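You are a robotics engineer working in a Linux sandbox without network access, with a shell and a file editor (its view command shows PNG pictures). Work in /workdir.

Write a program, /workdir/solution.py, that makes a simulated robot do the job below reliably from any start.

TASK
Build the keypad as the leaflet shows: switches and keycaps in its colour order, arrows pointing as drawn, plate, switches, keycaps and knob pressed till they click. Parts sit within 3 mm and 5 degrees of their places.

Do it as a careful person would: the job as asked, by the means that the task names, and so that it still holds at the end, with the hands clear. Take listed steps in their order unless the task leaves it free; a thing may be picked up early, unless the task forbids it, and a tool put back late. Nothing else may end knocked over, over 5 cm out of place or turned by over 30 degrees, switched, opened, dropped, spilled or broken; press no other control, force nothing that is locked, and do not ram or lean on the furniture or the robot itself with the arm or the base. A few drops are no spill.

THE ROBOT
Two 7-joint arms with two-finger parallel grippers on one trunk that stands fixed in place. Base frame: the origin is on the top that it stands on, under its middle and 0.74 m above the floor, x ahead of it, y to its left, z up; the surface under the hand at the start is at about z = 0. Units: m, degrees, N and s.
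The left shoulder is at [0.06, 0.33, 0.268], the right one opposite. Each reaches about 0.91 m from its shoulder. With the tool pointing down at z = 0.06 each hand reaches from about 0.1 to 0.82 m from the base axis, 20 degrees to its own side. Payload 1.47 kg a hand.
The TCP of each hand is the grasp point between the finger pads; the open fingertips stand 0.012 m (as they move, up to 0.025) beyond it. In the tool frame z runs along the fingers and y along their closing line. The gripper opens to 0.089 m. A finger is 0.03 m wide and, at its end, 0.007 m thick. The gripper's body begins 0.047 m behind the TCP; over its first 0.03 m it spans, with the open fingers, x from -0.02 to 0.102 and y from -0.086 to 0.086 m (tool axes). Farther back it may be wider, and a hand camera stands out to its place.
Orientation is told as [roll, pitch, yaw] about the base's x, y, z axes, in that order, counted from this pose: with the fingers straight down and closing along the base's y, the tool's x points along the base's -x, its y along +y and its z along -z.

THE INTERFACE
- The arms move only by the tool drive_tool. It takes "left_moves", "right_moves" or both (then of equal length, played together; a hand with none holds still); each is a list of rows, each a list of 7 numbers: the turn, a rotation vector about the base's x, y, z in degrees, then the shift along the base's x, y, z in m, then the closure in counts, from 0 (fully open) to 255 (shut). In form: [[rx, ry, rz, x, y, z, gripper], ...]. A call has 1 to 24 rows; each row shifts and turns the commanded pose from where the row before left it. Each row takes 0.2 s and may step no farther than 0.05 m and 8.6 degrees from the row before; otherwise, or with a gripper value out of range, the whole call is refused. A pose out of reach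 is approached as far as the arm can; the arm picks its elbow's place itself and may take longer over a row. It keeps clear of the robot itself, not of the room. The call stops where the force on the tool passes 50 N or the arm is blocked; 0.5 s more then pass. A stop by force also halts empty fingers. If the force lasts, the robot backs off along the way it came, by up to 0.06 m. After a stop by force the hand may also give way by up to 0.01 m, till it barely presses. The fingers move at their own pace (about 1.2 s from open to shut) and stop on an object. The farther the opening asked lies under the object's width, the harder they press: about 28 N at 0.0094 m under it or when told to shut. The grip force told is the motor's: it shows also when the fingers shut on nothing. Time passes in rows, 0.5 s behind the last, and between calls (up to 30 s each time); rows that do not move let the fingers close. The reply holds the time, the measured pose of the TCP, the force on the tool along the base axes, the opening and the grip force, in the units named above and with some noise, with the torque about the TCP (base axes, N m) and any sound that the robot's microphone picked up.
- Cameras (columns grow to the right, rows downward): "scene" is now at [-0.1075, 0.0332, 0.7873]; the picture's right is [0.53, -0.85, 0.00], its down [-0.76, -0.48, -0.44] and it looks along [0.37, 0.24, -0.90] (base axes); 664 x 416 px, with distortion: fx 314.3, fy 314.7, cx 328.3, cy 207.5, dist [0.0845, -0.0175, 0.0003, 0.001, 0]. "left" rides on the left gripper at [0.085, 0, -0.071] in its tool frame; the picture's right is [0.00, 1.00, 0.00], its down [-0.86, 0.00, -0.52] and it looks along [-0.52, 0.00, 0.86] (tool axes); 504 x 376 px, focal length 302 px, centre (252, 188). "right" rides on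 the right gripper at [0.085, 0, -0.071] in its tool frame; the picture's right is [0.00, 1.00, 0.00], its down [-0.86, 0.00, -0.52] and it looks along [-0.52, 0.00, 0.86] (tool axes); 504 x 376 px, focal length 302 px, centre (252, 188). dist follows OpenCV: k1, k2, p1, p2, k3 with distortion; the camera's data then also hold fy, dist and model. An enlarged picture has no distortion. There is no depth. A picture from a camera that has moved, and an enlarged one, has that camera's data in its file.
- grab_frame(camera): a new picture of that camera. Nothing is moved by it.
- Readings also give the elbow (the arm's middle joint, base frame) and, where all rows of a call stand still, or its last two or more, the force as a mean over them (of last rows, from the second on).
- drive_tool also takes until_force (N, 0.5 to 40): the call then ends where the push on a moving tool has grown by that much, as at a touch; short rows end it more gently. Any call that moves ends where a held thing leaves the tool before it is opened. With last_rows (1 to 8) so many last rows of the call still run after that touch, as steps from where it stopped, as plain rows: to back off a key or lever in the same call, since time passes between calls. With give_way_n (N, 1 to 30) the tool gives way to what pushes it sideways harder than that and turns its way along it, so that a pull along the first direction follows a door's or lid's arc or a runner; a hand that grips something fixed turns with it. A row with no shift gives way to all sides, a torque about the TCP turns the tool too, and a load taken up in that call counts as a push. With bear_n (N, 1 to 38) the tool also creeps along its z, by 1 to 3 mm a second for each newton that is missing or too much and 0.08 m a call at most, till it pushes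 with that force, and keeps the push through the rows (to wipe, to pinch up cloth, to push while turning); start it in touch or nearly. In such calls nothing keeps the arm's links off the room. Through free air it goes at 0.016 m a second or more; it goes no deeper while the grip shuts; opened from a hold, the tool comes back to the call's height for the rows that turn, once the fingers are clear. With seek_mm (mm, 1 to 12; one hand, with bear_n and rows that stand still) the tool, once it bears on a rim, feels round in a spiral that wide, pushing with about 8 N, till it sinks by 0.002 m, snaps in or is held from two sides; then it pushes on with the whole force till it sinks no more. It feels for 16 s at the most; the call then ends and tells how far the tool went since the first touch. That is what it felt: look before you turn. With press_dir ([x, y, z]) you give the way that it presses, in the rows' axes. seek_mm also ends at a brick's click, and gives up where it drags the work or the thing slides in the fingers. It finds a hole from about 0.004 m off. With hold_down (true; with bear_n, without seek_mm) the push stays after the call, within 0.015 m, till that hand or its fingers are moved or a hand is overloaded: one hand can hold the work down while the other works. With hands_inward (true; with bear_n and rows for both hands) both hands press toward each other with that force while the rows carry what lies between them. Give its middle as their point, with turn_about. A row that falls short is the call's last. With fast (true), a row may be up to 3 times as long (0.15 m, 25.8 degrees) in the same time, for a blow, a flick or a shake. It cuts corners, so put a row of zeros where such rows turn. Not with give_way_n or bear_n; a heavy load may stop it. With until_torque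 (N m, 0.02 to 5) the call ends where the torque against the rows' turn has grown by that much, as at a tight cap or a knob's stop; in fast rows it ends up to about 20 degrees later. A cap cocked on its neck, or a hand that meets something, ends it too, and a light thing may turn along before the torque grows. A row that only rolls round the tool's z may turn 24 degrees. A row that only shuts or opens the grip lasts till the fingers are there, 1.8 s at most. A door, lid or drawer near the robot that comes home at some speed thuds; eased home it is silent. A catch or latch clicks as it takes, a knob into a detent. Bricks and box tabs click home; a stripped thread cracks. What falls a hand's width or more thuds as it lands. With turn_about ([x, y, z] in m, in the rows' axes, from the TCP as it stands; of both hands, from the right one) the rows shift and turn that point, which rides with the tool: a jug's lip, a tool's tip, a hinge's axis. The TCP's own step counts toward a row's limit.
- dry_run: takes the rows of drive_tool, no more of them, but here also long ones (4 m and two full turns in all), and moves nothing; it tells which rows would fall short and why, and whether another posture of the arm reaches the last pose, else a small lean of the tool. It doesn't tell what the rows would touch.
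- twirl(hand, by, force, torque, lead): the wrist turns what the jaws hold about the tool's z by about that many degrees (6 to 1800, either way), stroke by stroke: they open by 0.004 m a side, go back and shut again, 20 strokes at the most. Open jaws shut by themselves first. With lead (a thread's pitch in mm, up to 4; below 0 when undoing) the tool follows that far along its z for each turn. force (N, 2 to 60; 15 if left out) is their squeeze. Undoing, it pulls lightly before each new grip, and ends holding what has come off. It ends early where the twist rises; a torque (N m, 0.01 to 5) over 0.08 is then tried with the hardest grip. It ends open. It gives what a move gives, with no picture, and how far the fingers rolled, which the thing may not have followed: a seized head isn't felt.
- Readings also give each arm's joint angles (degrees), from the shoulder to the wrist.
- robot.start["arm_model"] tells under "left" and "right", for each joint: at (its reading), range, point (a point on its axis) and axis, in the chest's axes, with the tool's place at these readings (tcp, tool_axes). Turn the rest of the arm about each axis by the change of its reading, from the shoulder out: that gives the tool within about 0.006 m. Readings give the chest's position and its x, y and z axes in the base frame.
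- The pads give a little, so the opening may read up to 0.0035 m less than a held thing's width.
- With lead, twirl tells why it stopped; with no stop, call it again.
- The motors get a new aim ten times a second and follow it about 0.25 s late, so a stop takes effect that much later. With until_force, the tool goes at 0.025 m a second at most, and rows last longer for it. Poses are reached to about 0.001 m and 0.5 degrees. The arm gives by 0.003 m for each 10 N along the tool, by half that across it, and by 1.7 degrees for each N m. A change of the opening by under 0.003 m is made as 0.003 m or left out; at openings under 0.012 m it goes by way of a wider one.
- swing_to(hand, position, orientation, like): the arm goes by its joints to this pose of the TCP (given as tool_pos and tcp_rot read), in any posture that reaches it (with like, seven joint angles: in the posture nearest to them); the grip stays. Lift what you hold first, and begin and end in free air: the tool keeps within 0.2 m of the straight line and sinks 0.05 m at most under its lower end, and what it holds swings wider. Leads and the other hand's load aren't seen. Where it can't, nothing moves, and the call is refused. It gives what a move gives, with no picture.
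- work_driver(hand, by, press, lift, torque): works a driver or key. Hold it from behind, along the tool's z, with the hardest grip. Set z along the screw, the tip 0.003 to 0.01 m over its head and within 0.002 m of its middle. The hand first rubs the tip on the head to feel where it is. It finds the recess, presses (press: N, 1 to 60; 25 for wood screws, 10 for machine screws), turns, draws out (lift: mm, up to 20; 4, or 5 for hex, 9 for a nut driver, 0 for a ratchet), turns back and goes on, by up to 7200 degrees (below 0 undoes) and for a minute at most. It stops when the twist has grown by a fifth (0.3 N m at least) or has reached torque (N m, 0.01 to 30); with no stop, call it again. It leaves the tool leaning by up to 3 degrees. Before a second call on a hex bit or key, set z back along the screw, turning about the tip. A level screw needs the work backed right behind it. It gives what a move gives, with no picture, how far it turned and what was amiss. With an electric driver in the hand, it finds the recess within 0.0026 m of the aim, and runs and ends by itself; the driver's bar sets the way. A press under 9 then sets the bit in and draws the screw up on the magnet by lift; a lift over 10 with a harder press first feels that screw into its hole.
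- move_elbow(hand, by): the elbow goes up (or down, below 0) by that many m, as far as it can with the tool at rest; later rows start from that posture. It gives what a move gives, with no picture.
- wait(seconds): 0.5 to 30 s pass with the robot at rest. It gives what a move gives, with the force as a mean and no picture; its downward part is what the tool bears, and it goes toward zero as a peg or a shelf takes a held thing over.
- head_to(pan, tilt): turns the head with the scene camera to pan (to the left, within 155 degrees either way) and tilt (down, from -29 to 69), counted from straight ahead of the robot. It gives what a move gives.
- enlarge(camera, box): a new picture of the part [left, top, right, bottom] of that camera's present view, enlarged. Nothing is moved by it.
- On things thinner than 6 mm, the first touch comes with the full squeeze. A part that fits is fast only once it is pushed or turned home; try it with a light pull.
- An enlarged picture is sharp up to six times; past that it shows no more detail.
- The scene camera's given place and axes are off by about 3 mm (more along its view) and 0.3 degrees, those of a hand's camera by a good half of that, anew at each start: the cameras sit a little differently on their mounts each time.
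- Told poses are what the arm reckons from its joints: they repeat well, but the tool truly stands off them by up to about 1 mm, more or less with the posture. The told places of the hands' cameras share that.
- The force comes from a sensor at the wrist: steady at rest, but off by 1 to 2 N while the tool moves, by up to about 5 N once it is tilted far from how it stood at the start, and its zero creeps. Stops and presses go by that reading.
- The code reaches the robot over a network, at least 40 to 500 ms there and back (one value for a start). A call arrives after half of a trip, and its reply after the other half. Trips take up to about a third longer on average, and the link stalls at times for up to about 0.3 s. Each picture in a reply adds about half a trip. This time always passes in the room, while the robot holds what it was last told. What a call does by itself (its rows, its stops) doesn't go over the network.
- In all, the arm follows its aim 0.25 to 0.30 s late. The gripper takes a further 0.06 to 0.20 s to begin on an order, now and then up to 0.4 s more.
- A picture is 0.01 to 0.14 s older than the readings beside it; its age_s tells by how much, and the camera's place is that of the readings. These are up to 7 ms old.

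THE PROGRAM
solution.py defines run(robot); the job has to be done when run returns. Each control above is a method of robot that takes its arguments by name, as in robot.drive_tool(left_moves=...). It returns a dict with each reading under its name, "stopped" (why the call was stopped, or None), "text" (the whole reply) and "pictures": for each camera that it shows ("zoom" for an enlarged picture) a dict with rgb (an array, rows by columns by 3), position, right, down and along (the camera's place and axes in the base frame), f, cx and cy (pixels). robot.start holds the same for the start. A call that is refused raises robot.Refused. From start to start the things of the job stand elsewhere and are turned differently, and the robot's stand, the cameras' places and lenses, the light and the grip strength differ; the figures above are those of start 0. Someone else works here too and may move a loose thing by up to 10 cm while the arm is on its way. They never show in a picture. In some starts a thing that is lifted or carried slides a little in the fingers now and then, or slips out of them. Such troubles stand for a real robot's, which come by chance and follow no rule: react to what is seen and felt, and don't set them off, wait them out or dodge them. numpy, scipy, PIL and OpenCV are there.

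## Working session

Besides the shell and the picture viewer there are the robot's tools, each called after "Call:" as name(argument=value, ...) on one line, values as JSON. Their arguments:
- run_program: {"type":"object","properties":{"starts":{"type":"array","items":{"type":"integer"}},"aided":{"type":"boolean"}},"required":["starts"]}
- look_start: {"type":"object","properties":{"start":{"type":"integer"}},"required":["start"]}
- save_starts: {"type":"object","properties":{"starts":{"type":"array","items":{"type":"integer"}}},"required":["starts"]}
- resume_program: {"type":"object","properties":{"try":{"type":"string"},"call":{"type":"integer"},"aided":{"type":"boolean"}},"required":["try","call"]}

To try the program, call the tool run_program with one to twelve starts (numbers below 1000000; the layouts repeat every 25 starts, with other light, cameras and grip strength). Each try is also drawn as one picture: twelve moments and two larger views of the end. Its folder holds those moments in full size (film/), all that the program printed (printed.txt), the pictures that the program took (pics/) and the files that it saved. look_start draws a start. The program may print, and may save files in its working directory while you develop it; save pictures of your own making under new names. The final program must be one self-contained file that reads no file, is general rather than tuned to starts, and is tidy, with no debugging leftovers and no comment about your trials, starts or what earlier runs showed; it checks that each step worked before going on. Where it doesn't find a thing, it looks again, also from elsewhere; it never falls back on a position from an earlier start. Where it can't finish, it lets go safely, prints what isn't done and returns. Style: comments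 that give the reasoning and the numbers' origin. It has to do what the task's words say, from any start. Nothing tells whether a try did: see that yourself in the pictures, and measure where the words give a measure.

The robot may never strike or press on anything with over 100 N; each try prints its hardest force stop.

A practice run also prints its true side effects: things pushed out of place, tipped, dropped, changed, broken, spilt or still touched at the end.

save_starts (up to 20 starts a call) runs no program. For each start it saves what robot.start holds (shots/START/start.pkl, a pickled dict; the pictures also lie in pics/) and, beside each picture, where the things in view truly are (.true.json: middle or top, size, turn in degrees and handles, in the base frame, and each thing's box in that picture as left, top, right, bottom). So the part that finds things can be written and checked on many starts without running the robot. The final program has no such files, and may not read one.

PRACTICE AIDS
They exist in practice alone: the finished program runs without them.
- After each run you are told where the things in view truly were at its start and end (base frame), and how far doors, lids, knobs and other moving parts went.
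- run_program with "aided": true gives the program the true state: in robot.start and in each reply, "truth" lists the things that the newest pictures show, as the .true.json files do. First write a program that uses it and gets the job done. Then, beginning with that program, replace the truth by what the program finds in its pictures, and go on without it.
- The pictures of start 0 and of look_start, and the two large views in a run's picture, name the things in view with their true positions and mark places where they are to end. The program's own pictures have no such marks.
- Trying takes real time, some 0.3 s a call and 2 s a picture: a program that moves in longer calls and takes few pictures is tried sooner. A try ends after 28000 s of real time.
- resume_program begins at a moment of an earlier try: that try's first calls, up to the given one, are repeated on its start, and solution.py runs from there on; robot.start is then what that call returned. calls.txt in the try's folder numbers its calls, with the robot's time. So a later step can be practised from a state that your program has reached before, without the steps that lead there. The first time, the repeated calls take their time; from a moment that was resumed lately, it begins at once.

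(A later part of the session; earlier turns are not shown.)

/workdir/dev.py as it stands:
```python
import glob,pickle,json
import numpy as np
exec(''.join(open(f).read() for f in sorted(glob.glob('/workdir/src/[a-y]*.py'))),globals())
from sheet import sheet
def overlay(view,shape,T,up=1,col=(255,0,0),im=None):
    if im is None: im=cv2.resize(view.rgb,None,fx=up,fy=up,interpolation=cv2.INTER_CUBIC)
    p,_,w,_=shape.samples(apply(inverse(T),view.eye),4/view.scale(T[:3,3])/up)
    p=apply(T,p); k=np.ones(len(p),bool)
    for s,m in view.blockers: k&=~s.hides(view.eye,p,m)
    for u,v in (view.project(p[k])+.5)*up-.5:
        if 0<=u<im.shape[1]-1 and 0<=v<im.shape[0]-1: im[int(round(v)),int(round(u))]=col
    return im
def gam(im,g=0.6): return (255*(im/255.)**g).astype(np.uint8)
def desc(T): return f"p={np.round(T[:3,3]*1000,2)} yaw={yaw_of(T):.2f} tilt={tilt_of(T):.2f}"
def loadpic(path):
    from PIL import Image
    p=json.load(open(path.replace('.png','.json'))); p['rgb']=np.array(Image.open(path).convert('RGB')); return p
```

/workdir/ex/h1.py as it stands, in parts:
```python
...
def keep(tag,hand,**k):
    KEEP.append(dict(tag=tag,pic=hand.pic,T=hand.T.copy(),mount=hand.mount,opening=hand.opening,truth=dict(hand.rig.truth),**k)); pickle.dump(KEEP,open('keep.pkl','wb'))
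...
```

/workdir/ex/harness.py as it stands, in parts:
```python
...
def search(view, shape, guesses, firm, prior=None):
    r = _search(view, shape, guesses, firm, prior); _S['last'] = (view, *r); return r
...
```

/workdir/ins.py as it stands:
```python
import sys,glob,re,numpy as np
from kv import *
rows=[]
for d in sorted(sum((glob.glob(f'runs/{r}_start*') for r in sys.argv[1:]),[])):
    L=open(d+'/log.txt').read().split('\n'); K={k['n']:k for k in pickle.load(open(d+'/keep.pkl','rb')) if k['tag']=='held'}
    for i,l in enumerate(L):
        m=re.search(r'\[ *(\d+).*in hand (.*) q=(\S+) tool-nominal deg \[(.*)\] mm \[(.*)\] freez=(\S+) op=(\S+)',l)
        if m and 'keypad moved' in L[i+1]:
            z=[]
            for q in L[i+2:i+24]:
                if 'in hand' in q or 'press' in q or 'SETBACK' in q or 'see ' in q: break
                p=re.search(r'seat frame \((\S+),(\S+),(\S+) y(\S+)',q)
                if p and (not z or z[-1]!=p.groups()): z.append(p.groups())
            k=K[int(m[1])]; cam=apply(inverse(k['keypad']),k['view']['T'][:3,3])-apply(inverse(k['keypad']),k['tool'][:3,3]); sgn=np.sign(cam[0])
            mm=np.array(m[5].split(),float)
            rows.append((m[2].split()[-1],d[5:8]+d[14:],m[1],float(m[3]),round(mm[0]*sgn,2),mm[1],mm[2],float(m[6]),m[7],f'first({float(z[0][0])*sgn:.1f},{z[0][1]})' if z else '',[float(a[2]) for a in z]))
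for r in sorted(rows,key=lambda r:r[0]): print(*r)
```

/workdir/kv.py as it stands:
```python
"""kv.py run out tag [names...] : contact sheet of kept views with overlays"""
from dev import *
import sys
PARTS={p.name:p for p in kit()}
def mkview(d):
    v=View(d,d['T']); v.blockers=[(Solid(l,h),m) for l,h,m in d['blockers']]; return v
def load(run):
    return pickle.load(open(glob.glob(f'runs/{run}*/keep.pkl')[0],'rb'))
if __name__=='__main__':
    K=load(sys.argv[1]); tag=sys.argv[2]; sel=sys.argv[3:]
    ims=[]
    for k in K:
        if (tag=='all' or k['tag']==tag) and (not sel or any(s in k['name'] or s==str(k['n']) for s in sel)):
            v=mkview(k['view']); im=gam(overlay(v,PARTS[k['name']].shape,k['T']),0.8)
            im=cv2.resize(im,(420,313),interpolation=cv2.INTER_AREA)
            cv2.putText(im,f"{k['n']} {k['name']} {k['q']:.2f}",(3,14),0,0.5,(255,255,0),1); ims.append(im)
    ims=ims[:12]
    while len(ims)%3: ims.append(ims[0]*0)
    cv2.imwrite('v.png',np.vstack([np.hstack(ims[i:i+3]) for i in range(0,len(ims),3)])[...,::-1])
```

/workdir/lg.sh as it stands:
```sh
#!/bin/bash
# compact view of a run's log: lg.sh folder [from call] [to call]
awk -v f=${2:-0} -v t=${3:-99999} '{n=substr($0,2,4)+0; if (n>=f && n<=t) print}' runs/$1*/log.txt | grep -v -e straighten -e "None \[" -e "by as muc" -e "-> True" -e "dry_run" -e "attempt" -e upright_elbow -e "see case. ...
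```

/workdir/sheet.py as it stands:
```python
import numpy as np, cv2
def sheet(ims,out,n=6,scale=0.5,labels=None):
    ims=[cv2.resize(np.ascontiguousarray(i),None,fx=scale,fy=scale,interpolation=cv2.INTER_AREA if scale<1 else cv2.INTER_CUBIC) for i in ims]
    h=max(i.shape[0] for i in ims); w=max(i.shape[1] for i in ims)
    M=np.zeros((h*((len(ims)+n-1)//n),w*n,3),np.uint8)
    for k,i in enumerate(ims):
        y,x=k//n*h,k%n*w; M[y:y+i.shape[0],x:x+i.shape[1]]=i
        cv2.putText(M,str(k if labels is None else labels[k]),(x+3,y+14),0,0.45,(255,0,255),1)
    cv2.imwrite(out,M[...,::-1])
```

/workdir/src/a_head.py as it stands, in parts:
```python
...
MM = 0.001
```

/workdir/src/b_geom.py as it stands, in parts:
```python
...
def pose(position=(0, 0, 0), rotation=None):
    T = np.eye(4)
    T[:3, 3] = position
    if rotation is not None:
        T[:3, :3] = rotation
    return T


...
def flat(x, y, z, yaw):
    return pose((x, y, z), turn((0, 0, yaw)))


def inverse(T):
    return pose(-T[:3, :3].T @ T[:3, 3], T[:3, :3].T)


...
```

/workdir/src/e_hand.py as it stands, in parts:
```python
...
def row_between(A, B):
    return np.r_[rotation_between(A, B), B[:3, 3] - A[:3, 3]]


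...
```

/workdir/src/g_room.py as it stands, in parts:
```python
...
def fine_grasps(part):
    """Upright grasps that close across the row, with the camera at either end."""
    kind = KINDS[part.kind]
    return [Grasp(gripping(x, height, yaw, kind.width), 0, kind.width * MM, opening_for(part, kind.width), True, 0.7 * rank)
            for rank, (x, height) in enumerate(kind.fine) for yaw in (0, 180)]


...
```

```bash
cd /workdir && python3 kv.py 037_start9 held brown && python3 ins.py 037 2>&1 | tail -80
```

```text
board 03710 98 0.83 -0.43 0.32 -0.27 -0.82 8.6 first(-0.1,-0.0) [-0.1, -0.1]
board 03711 82 0.82 -0.18 -0.47 -0.2 -0.41 8.7 first(-0.1,0.6) [-0.4, -0.4]
board 03725 62 0.77 -0.59 -0.2 -1.93 -2.82 9.0 first(-0.1,-0.2) [0.2]
board 03728 67 0.81 -0.1 0.79 0.28 0.22 8.7 first(0.3,0.6) [7.5, 3.2, -1.0, -1.0]
board 0378 62 0.84 -0.38 0.32 -0.57 -1.09 8.9 first(0.0,0.3) [-0.2, -0.2]
board 0379 87 0.87 -0.72 0.75 -0.03 -0.49 9.0 first(1.0,0.1) [1.1, 1.1]
keycap 03710 368 0.81 -0.16 -0.01 0.34 0.22 18.0 first(0.3,-0.4) [1.6, 1.6]
keycap 03710 402 0.8 -0.0 -0.01 0.44 0.55 18.0 first(0.5,-0.3) [1.5, 1.5]
keycap 03710 448 0.92 0.01 -0.02 0.64 0.71 18.0 first(0.7,-0.1) [1.4, 1.4]
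keycap 03710 497 0.92 -0.05 -0.0 -0.02 -0.13 18.0 first(0.5,0.1) [1.7, 1.7]
keycap 03711 318 0.79 0.1 0.03 0.37 0.6 17.9 first(0.0,0.6) [1.5, 1.5]
keycap 03711 353 0.8 0.13 0.01 -0.07 0.07 17.9 first(0.7,0.5) [1.3, 1.3]
keycap 03711 399 0.91 0.59 -0.02 -0.13 0.57 17.9 first(-0.2,0.2) [0.9, 0.9]
keycap 03711 432 0.91 0.14 0.02 0.02 0.19 17.9 first(-0.2,-0.1) [1.5, 1.5]
keycap 03728 332 0.77 0.51 -0.07 -0.38 0.11 17.9 first(0.1,0.2) [1.1, 1.1]
keycap 03728 366 0.81 0.42 -0.09 -0.33 0.07 17.9 first(0.3,0.1) [1.0, 1.0]
keycap 03728 400 0.83 0.68 0.06 -0.56 0.14 17.9 first(0.3,0.3) [0.5, 0.5]
keycap 03728 449 0.85 0.04 0.03 0.16 0.21 17.9 first(0.7,0.3) [1.3, 1.3]
keycap 0378 310 0.76 -0.13 -0.13 0.21 0.05 18.2 first(0.2,0.3) [1.8, 1.8]
keycap 0378 345 0.77 0.09 -0.14 0.57 0.65 17.5 first(-0.4,0.3) [1.4, 1.4]
keycap 0378 394 0.89 -0.28 -0.13 0.3 -0.02 18.2 first(0.1,0.3) [2.0, 2.0]
keycap 0378 428 0.89 -0.07 -0.17 0.54 0.47 18.2 first(-0.1,-0.0) [1.8, 1.8]
keycap 0379 357 0.78 0.3 -0.02 0.73 1.22 17.9 first(0.1,-0.1) [1.5, 1.5]
keycap 0379 391 0.8 0.31 -0.02 0.41 0.81 17.9 first(0.2,-0.3) [1.5, 1.5]
keycap 0379 427 0.92 0.23 -0.03 -0.57 -0.46 17.9 first(0.7,-0.1) [1.7, 1.7]
keycap 0379 475 0.88 0.37 0.01 0.01 0.4 17.9 first(0.1,0.3) [1.5, 1.5]
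knob 03710 528 0.82 -0.24 -0.04 -0.34 -0.63 19.4 first(-0.7,0.5) [0.6, 0.6]
knob 03711 464 0.78 -0.15 -0.11 -0.96 -1.3 20.1 first(0.2,0.1) [7.4, -0.0, -0.0]
knob 03728 496 0.77 -0.13 -0.03 0.25 0.13 19.3 first(-0.3,0.6) [7.7, -0.7, -0.7]
knob 0378 460 0.82 0.09 -0.12 0.07 0.26 19.1 first(-0.2,0.4) [0.2, 0.2]
knob 0379 510 0.79 -0.02 -0.09 0.0 0.0 19.9 first(0.6,-0.1) [7.6, 0.1, 0.1]
plate 03710 123 0.96 -0.03 -0.04 0.28 0.29 50.0 first(-0.1,-0.1) [1.1, 1.1]
plate 03711 104 0.96 -0.1 0.01 0.17 0.09 50.2 first(-0.3,-0.3) [3.5, 1.2, 1.2]
plate 03728 92 0.95 0.41 0.02 -0.4 0.01 50.1 first(0.3,0.4) [5.3, 4.7, 0.1, 0.1]
plate 0378 84 0.96 -0.45 -0.09 0.63 0.22 50.2 first(0.1,0.6) [1.5, 1.5]
plate 0379 110 0.93 0.02 0.09 0.33 0.43 49.9 first(-0.3,-0.2) [6.4, 5.1, 1.2, 1.2]
switch 03710 183 0.8 0.08 0.0 0.97 1.43 14.4 first(0.3,-0.4) [4.3, 0.9, 0.9]
switch 03710 207 0.76 -0.03 0.04 0.51 0.54 14.4 first(0.1,-0.0) [4.1, 0.3, 0.3]
switch 03710 284 0.91 -0.24 -0.04 0.04 -0.19 14.0 first(0.3,-0.1) [1.8, 1.8]
switch 03710 317 0.76 0.19 -0.03 -0.08 0.08 14.4 first(0.3,-0.0) [1.3, 1.3]
switch 03711 164 0.89 -0.0 -0.01 0.7 0.86 14.4 first(0.0,0.6) [1.2, 1.2]
switch 03711 199 0.78 0.06 -0.0 0.78 1.02 14.4 first(0.2,0.5) [4.4, 1.5, 1.5]
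switch 03711 233 0.82 0.09 0.03 0.02 0.2 14.4 first(-0.4,0.1) [1.3, 1.3]
switch 03711 267 0.82 0.25 0.0 0.53 0.95 14.4 first(-0.0,0.3) [3.4, 1.2, 1.2]
switch 03728 144 0.73 0.31 0.09 -1.01 -0.78 14.0 first(0.5,1.0) [4.7, 1.0, 1.0]
switch 03728 180 0.74 0.14 0.26 -0.33 -0.13 14.3 first(0.4,0.1) [0.6, 0.6]
switch 03728 232 0.69 0.2 0.16 -0.34 -0.08 14.3 first(0.3,0.5) [3.4, 0.6, 0.6]
switch 03728 283 0.83 0.64 0.32 -0.57 0.11 14.3 first(0.1,0.2) [0.5, 0.5]
switch 0378 122 0.82 -0.0 0.31 0.4 0.49 14.5 first(0.2,0.1) [4.1, 1.5, 1.5]
switch 0378 158 0.85 -0.09 0.23 0.68 0.74 14.5 first(0.3,0.2) [4.5, 1.5, 1.5]
switch 0378 191 0.82 0.02 0.35 0.44 0.52 14.5 first(0.1,0.0) [1.6, 1.6]
switch 0378 248 0.83 -0.43 0.31 0.72 0.33 14.5 first(0.1,0.5) [1.9, 1.9]
switch 0379 145 0.79 0.53 -0.3 -0.18 0.41 14.4 first(-0.4,-0.2) [1.3, 1.3]
switch 0379 181 0.76 0.02 -0.02 0.3 0.4 14.4 first(0.0,-0.3) [4.2, 0.1]
switch 0379 292 0.71 0.16 -0.14 0.11 0.34 14.4 first(0.3,0.1) [1.1, 1.1]
switch 0379 325 0.82 0.49 -0.02 -0.26 0.3 14.4 first(-0.4,-0.3) [1.3, 1.3]
```

View /workdir/v.png

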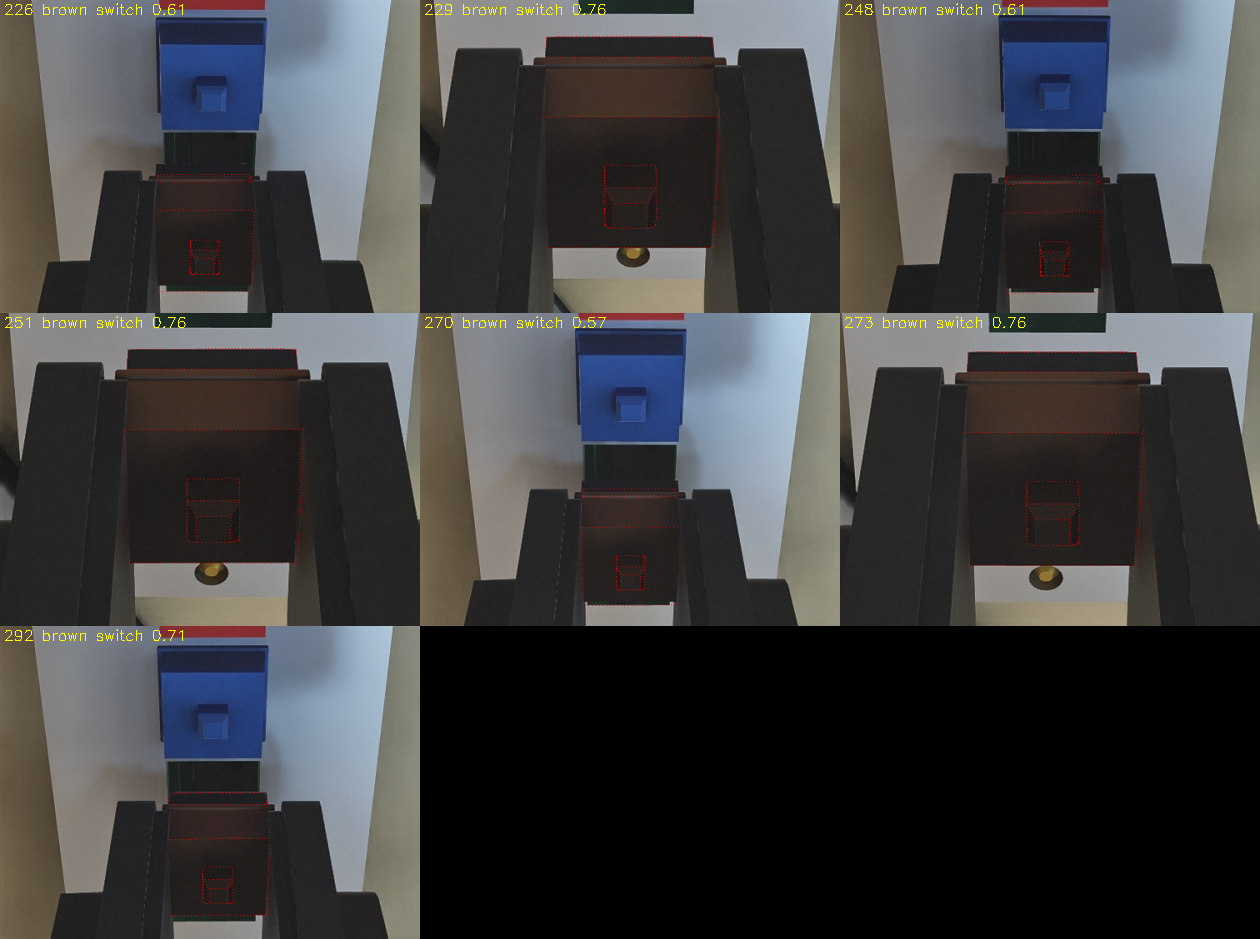

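```bash
cd /workdir && ./lg.sh 037_start8 184 250 | cut -c1-200 | grep -v "keypad moved"; echo; ./lg.sh 037_start10 150 165 | cut -c1-200;  ./lg.sh 037_start10 218 290 | cut -c1-200; echo; ./lg.sh 037_start11 130 150 | cut -c1-200
```

```text
185 gripped 14.5
186 insert
189 see case (360.1,180.2,-0.1 y-159.7 t0.0) q=0.86 OK
190 psf (-0.7,-0.6,11.7 y-0.1 t0.1) [-0.1 0.2 -0.1]
191 in hand brown switch q=0.82 deg [ 1. 0.2 -0. ] mm [-0.02 0.35 0.44] freez=0.52 op=14.5
193 psf (-0.1,0.0,1.6 y-0.0 t0.2) [0.4 0.2 0. ]
193 psf (-0.1,0.0,1.6 y-0.0 t0.2) [0.4 0.2 0. ]
193 psf (0.1,0.0,1.6 y-0.0 t0.2) [0.4 0.2 0. ]
194 press brown switch
203 HEARD snap [-3.6, 2.5, 15.2]
208 see case (359.9,180.0,-0.1 y-159.7 t0.0) q=0.89 OK
209 seated False brown switch (7.0,0.0,-16.1 y0.0 t0.0) q=0.89
209 SETBACK the brown switch isn't in its place
213 see case (359.9,180.0,-0.1 y-159.7 t0.0) q=0.88 OK
214 seated True brown switch (0.1,-0.0,0.0 y0.1 t0.0) q=0.88
214 take yellow switch [4]
218 see yellow switch (187.6,427.6,3.7 y176.0 t29.1) q=0.92 OK
220 grasp G(fine=False askew=0 c=10.9 (-7.5,0.0,26.5 y180.0 t131.9)) world (181.4,428.0,29.8 y-4.9 t161.0)
222 gripped 15.5
223 put_aside
224 in hand yellow switch q=0.84 deg [ 0.8 -0.3 0. ] mm [-0.13 0.09 0.49] freez=1.03 op=15.5
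231 -> False 
234 take yellow switch [4]
238 see yellow switch (300.2,257.2,0.5 y-154.3 t0.4) q=0.90 OK
240 grasp G(fine=True askew=0 c=0.0 (5.0,0.0,31.3 y0.0 t180.0)) world (297.9,262.1,31.3 y0.0 t180.0)
242 gripped 14.5
243 insert
246 see case (359.8,180.1,-0.1 y-159.7 t0.0) q=0.89 OK
247 psf (-0.1,0.2,11.4 y-0.2 t0.2) [ 0.6 0.1 -0.1]
248 in hand yellow switch q=0.83 deg [0.8 0.1 0. ] mm [0.43 0.31 0.72] freez=0.33 op=14.5
250 psf (-0.1,0.5,1.9 y-0.1 t0.3) [0.1 0.2 0.8]
250 psf (-0.1,0.5,1.9 y-0.1 t0.3) [0.1 0.2 0.8]
250 psf (0.1,-0.1,1.9 y-0.1 t0.3) [0.1 0.2 0.8]

150 grasp G(fine=True askew=0 c=0.0 (5.0,0.0,31.3 y0.0 t180.0)) world (276.6,134.3,31.3 y0.0 t180.0)
152 gripped 14.4
153 insert
157 psf (0.2,-0.3,11.6 y0.2 t0.3) [-0.1 0.1 0.2]
158 in hand red switch q=0.85 deg [-0.2 -8.8 0. ] mm [ 4.21 -0.06 -1. ] freez=-2.88 op=14.4
158 SETBACK the red switch has slid in the fingers
160 gripped 14.4
160 put_aside
161 in hand red switch q=0.84 deg [-0.3 0.4 -0. ] mm [ 0.1 -0.05 0.72] freez=0.67 op=14.4
221 see brown switch (426.6,337.2,6.7 y24.8 t0.4) q=0.90 OK
223 grasp G(fine=True askew=0 c=0.0 (5.0,0.0,31.3 y0.0 t180.0)) world (421.6,334.9,37.3 y0.0 t180.0)
226 SETBACK the fingers missed the brown switch
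227 take brown switch [4]
231 SETBACK the brown switch has moved
232 survey [1]
248 see brown switch (380.7,298.4,7.9 y24.9 t1.0) q=0.83 OK
248 take brown switch [4]
252 see brown switch (381.5,297.6,6.8 y24.5 t0.5) q=0.86 OK
254 grasp G(fine=True askew=0 c=0.0 (5.0,0.0,31.3 y0.0 t180.0)) world (379.2,302.6,37.3 y0.0 t180.0)
256 gripped 14.4
257 insert
260 see case (391.1,185.5,0.0 y179.3 t0.0) q=0.88 OK
261 psf (0.0,-0.5,11.0 y0.0 t0.1) [ 0.2 -0.4 0. ]
262 in hand brown switch q=0.73 deg [ 1. -5.4 0. ] mm [1.51 0.28 0.27] freez=-0.65 op=14.4
262 SETBACK the brown switch has slid in the fingers
264 gripped 14.4
264 put_aside
265 in hand brown switch q=0.86 deg [0.1 0.1 0. ] mm [-0.12 0.01 0.33] freez=0.52 op=14.4
270 -> False 
270 take brown switch [4]
274 see brown switch (372.6,104.2,0.7 y179.3 t0.3) q=0.91 OK
276 grasp G(fine=True askew=0 c=0.0 (5.0,0.0,31.3 y0.0 t180.0)) world (367.1,104.2,31.3 y0.0 t180.0)
278 gripped 14.0
279 insert
282 see case (391.2,185.5,0.1 y179.3 t0.0) q=0.88 OK
283 psf (0.0,-0.2,11.3 y-0.0 t0.0) [ 0. -0.3 -0.8]
284 in hand brown switch q=0.91 deg [-0.3 -0.3 -0. ] mm [ 0.24 -0.04 0.04] freez=-0.19 op=14.0
284 keypad moved [-0.14 0.08] -0.03
286 psf (-0.3,-0.1,1.8 y-0.0 t0.2) [-0.1 -0.4 0. ]
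286 psf (-0.3,-0.1,1.8 y-0.0 t0.2) [-0.1 -0.4 0. ]
286 psf (0.1,-0.0,1.8 y-0.0 t0.2) [-0.1 -0.4 0. ]
287 press brown switch

132 see red switch (469.6,409.5,0.5 y32.8 t0.1) q=0.89 OK
134 grasp G(fine=True askew=0 c=0.0 (5.0,0.0,31.3 y0.0 t180.0)) world (465.1,406.7,31.3 y0.0 t180.0)
136 gripped 14.4
137 insert
141 psf (0.1,-0.5,11.8 y-0.1 t0.2) [ 0.2 -0.3 0.4]
142 in hand red switch q=0.85 deg [-0.6 -8.8 -0. ] mm [ 3.09 -0.11 -0.48] freez=-2.37 op=14.4
142 SETBACK the red switch has slid in the fingers
144 gripped 14.4
144 put_aside
145 in hand red switch q=0.90 deg [-0.1 -0.1 -0. ] mm [-0.19 -0.01 0.47] freez=0.81 op=14.4
150 -> False 
150 take red switch [4]
```

```bash
cd /workdir && cat dev.py | head -40; cat > t20.py <<'EOF'
from kv import *
rows=[]
for run in sorted(glob.glob('runs/03[4-7]_start*')):
    try: K=pickle.load(open(run+'/keep.pkl','rb'))
    except Exception: continue
    for k in K:
        if k['tag']!='held': continue
        part=PARTS[k['name']]
        if not part.small: continue
        v=mkview(k['view']); tool=k['tool']
        cands=[(tool@inverse(g.tool)@flat(0,0,0,y),g) for g in fine_grasps(part) for y in (0,90,180,270)]
        def dist(c): 
            e=row_between(c[0],k['T']); return np.linalg.norm(e[3:])/MM+np.linalg.norm(e[:3])/3+c[1].cost*3
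        N,g=min(cands,key=dist)
        if dist((N,g))>14: continue
        guesses=[tool@pose((x*MM,0,z*MM))@inverse(tool)@N for x,z in ((0,0),(-2,0),(2,0),(0,2),(0,-2),(0,4),(0,6))]
        T1,q1=search(v,part.shape,guesses,(3,3,2,1,0.4,0.05 if part.kind!='knob' else 4),N)
        e0=row_between(np.eye(4),inverse(N)@k['T']); e1=row_between(np.eye(4),inverse(N)@T1)
        if np.abs(e0[:2]).max()>2 or np.linalg.norm(e0[3:])>2*MM or k['q']-q1>0.03:
            print(run[5:],k['n'],k['name'],'zoom %.1f'%(v.f/302),'free %.2f'%k['q'],np.round(e0[:2],1),np.round(e0[3:]/MM,1),'| stiff %.2f'%q1,np.round(e1[:2],1),np.round(e1[3:]/MM,1))
EOF
python3 t20.py
```

```text
import glob,pickle,json
import numpy as np
exec(''.join(open(f).read() for f in sorted(glob.glob('/workdir/src/[a-y]*.py'))),globals())
from sheet import sheet
def overlay(view,shape,T,up=1,col=(255,0,0),im=None):
    if im is None: im=cv2.resize(view.rgb,None,fx=up,fy=up,interpolation=cv2.INTER_CUBIC)
    p,_,w,_=shape.samples(apply(inverse(T),view.eye),4/view.scale(T[:3,3])/up)
    p=apply(T,p); k=np.ones(len(p),bool)
    for s,m in view.blockers: k&=~s.hides(view.eye,p,m)
    for u,v in (view.project(p[k])+.5)*up-.5:
        if 0<=u<im.shape[1]-1 and 0<=v<im.shape[0]-1: im[int(round(v)),int(round(u))]=col
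    return im
def gam(im,g=0.6): return (255*(im/255.)**g).astype(np.uint8)
def desc(T): return f"p={np.round(T[:3,3]*1000,2)} yaw={yaw_of(T):.2f} tilt={tilt_of(T):.2f}"
def loadpic(path):
    from PIL import Image
    p=json.load(open(path.replace('.png','.json'))); p['rgb']=np.array(Image.open(path).convert('RGB')); return p
034_start0 117 red switch zoom 6.0 free 0.89 [-9.8 -0.3] [0.1 4.5 3.4] | stiff 0.42 [ 0.1 -0. ] [-0.  -2.6  2.9]
034_start0 199 brown switch zoom 6.0 free 0.84 [-10.2  -0.1] [ 0.  -0.8  3.1] | stiff 0.50 [-1.5 -0.1] [0.1 0.8 1.9]
034_start0 288 green keycap zoom 3.5 free 0.77 [-6.   0.7] [ 0.4 -0.2 -1.7] | stiff 0.67 [-4.3  0.2] [ 0.6  0.  -1.6]
034_start0 291 green keycap zoom 5.0 free 0.75 [-6.2  0.8] [ 0.3 -0.3 -1.8] | stiff 0.53 [-3.6  0.1] [-0.   0.2 -2.2]
034_start1 188 brown switch zoom 6.0 free 0.88 [  0.1 -10.4] [0.1 0.  2.4] | stiff 0.45 [0.  0.2] [7.6 0.1 1.9]
034_start1 208 brown switch zoom 3.5 free 0.80 [-0.3 -0.1] [-0.2 -0.1  0.1] | stiff 0.73 [-0.1 -0.1] [-0.2 -0.   0.1]
034_start2 376 purple keycap zoom 4.8 free 0.84 [ 0.5 -0.4] [ 4.3  0.1 -0.3] | stiff 0.85 [ 0.4 -0.3] [ 4.3  0.1 -0.3]
034_start3 121 red switch zoom 6.0 free 0.75 [-10.2   0.5] [-0.1 -0.5  2.2] | stiff 0.44 [-1.4  0.1] [0.  1.  1.1]
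036_start0 119 red switch zoom 6.0 free 0.88 [ -0.3 -10.3] [-3.7 -0.1  3.9] | stiff 0.42 [0.  0.3] [ 2.2 -0.1  2. ]
036_start0 203 brown switch zoom 6.0 free 0.83 [-10.1  -0.4] [0.1 2.6 2.5] | stiff 0.43 [ 0.2 -0. ] [-0.   1.4  2.9]
036_start0 271 yellow switch zoom 3.6 free 0.94 [ 0.7 -0.6] [ 0.3  0.1 -2. ] | stiff 0.94 [ 0.5 -0.2] [-0.   0.1 -2.2]
036_start3 122 red switch zoom 5.8 free 0.88 [-19.3   0.2] [-0.1 -3.1  2. ] | stiff 0.37 [3.5 0.1] [-0.1 -1.4  0.3]
036_start3 205 brown switch zoom 6.0 free 0.71 [-26.8  -1. ] [ 0.1  1.1 -1.5] | stiff 0.36 [ 0.8 -0.7] [ 0.5  3.2 -3.3]
036_start3 251 yellow switch zoom 5.9 free 0.84 [-0.2 19.1] [-1.3  0.   1. ] | stiff 0.40 [-0.3 -0.2] [-7.4 -0.1  1.7]
036_start3 368 green keycap zoom 5.3 free 0.71 [-0.   0.1] [ 1.4 -0.  -2.3] | stiff 0.71 [-0.1  0.1] [ 1.4 -0.  -2.3]
036_start3 478 teal keycap zoom 6.0 free 0.62 [27.1  1.6] [-0.1  0.6 -2.4] | stiff 0.36 [0.2 0.7] [-0.2  0.2  2.5]
036_start4 117 red switch zoom 5.9 free 0.78 [-27.    0.3] [-0.1 -3.6  1.3] | stiff 0.52 [-0.1  0.1] [-0.1 -1.5  2. ]
036_start4 273 brown switch zoom 6.0 free 0.84 [-19.1  -0.4] [-0.1  0.4  0.1] | stiff 0.40 [ 1.  -0.1] [-0.3 -1.8  3. ]
036_start4 321 yellow switch zoom 6.0 free 0.86 [10.   0.7] [-0.1 -3.8  1.9] | stiff 0.49 [-1.1  0.2] [0.  2.3 0.7]
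036_start5 263 yellow switch zoom 3.3 free 0.86 [-0.   0.7] [-1.3 -0.1  1.6] | stiff 0.85 [-0.1  0.4] [-1.1 -0.1  1.5]
036_start5 339 orange keycap zoom 5.2 free 0.20 [-2.9 -1. ] [ 0.3  1.2 -2.4] | stiff 0.21 [-0.7 -0. ] [ 0.4 -3.2 -2. ]
036_start5 426 teal keycap zoom 5.2 free 0.80 [-0.4 10.2] [ 2.8 -0.1 -1.8] | stiff 0.38 [-0.5  0.1] [ 3.8 -0.1 -1.4]
036_start5 446 teal keycap zoom 3.2 free 0.88 [-0.4 -0.4] [ 0.7 -0.1 -2.6] | stiff 0.87 [-0.5 -0.2] [ 0.7 -0.1 -2.6]
036_start5 502 knob zoom 3.3 free 0.83 [-0.4  0.1] [-1.3 -0.1 -2. ] | stiff 0.82 [-0.3  0. ] [-1.2 -0.1 -1.9]
036_start6 240 yellow switch zoom 5.7 free 0.83 [-10.    0.7] [-0.2  3.8  1.1] | stiff 0.52 [-2.   0.5] [-0.1  4.9  0.3]
036_start6 291 green keycap zoom 5.2 free 0.70 [-0.4  0.2] [-0.5 -0.1 -3. ] | stiff 0.71 [-0.5  0.1] [-0.5 -0.1 -2.9]
036_start6 342 orange keycap zoom 5.1 free 0.65 [ -1.4 -10.3] [ 5.6 -0.2 -2.6] | stiff 0.37 [-1.1 -0.3] [ 3.6 -0.1 -1.6]
036_start6 425 teal keycap zoom 5.7 free 0.69 [27.2 -0.6] [ 0.   1.6 -1.7] | stiff 0.26 [0.7 0.3] [0.4 2.6 1.6]
036_start7 219 yellow switch zoom 6.0 free 0.81 [-10.5  -0.2] [ 0.  -1.4  2.9] | stiff 0.43 [-0.6 -0.3] [0.1 0.5 1.5]
036_start7 268 green keycap zoom 6.0 free 0.66 [ -0.2 -27.3] [ 2.   0.1 -1.3] | stiff 0.26 [-0.7  0.2] [5.7 0.4 2.6]
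036_start7 315 orange keycap zoom 5.5 free 0.66 [ 5.7 19.6] [ 0.   0.2 -0.5] | stiff 0.24 [1.4 0. ] [ 0.4 -0.4  0.7]
037_start10 158 red switch zoom 3.4 free 0.85 [-0.2 -8.8] [-4.1 -0.1 -2.9] | stiff 0.61 [-0.1 -0. ] [-4.6 -0.  -3.3]
037_start10 183 red switch zoom 3.4 free 0.80 [ 0.1 -1.2] [-0.5  0.   1.4] | stiff 0.75 [-0.1 -0.3] [ 0.2 -0.1  0.3]
037_start10 262 brown switch zoom 3.4 free 0.73 [ 1.  -5.4] [ 2.3  0.3 -0.6] | stiff 0.71 [ 0.1 -0.1] [-0.3  0.   0.5]
037_start10 348 green keycap zoom 5.1 free 0.75 [0.3 0.1] [-0.  -6.4 -0.7] | stiff 0.75 [0.3 0.1] [-0.  -6.4 -0.7]
037_start10 429 purple keycap zoom 5.6 free 0.59 [ 2.2 19.1] [-0.7 -0.  -2. ] | stiff 0.34 [ 2.7 -0. ] [ 1.3  0.1 -1. ]
037_start10 478 teal keycap zoom 6.0 free 0.73 [27.2 -0.3] [-0.   1.5 -1.4] | stiff 0.35 [ 1.2 -0.2] [0.2 1.7 0.8]
037_start11 142 red switch zoom 3.4 free 0.85 [-0.6 -8.8] [ 4.7 -0.1 -2.4] | stiff 0.82 [-0.2 -0.1] [-0.6 -0.   1. ]
037_start11 380 purple keycap zoom 6.0 free 0.70 [  0.7 -26.7] [ 2.7 -0.1 -3.9] | stiff 0.38 [1.2 0.2] [ 1.7 -0.2  0.2]
037_start28 125 red switch zoom 5.7 free 0.84 [-19.2  -0.2] [ 0.1 -5.   2.5] | stiff 0.51 [ 0.3 -0.1] [-0.   1.4  1.6]
037_start28 213 brown switch zoom 6.0 free 0.72 [-26.6  -1.9] [ 0.2 -1.8 -2.1] | stiff 0.43 [ 0.5 -0.3] [-0.2 -0.1 -3.3]
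037_start28 264 yellow switch zoom 5.9 free 0.82 [-0.5 19. ] [-0.2 -0.1  2. ] | stiff 0.38 [-0.4  0.1] [-0.7 -0.1  2.3]
037_start28 312 green keycap zoom 5.3 free 0.64 [ 0.5 -3.6] [ 0.9  5.  -6.7] | stiff 0.42 [-0.7 -0. ] [ 0.4  3.4 -4.8]
037_start28 430 teal keycap zoom 6.0 free 0.77 [27.   0.1] [-0.2  1.1 -1.5] | stiff 0.40 [-2.  0.] [0.4 5.3 3.2]
037_start8 291 green keycap zoom 6.0 free 0.46 [ -2.6 -27. ] [ 1.1 -0.  -1.9] | stiff 0.22 [-2.2  0. ] [ 5.5 -0.6  2.9]
037_start8 345 orange keycap zoom 3.5 free 0.77 [-0.  -1.2] [ 0.2 -0.1 -2. ] | stiff 0.74 [-0.  -0.6] [-0.  -0.1 -2.1]
037_start8 375 purple keycap zoom 5.3 free 0.79 [10. -1.] [ 0.2  6.4 -2.1] | stiff 0.30 [ 0.2 -0.4] [ 0.1  4.7 -1.3]
037_start9 226 brown switch zoom 3.3 free 0.61 [ 0.1 -7.6] [ 3.9  0.  -1.6] | stiff 0.62 [0.3 0. ] [-0.3  0.1  0.7]
037_start9 248 brown switch zoom 3.4 free 0.61 [-1.  -7.2] [ 4.3 -0.2 -2.5] | stiff 0.58 [-0.3 -0. ] [-0.8 -0.1  1. ]
037_start9 270 brown switch zoom 3.3 free 0.57 [-0.4 -5.4] [ 4.  -0.  -2.9] | stiff 0.60 [-0.3  0.1] [-0.6 -0.2  0.5]
037_start9 456 teal keycap zoom 5.2 free 0.83 [ 0.2 -0.1] [-0.  -2.7 -0.3] | stiff 0.83 [ 0.2 -0.1] [-0.  -2.7 -0.3]
```

```bash
cd /workdir && cat kv2.py; python3 kv2.py 037_start10:158 037_start10:161 037_start11:142 037_start11:145 037_start10:158:r 037_start10:161:r
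```

```text
"""kv2.py run:n[:r] ... : contact sheet of kept views (r = raw)"""
from kv import *
ims=[];lab=[]
for a in sys.argv[1:]:
    run,n,*raw=a.split(':')
    k=[k for k in load(run) if k['n']==int(n)][-1]
    v=mkview(k['view']); ims.append(gam(v.rgb if raw else overlay(v,PARTS[k['name']].shape,k['T']),0.8)); lab.append(f"{run[-1]}:{n} {k['name']} {k['q']:.2f}")
sheet(ims,'v.png',3,0.8,lab)
```

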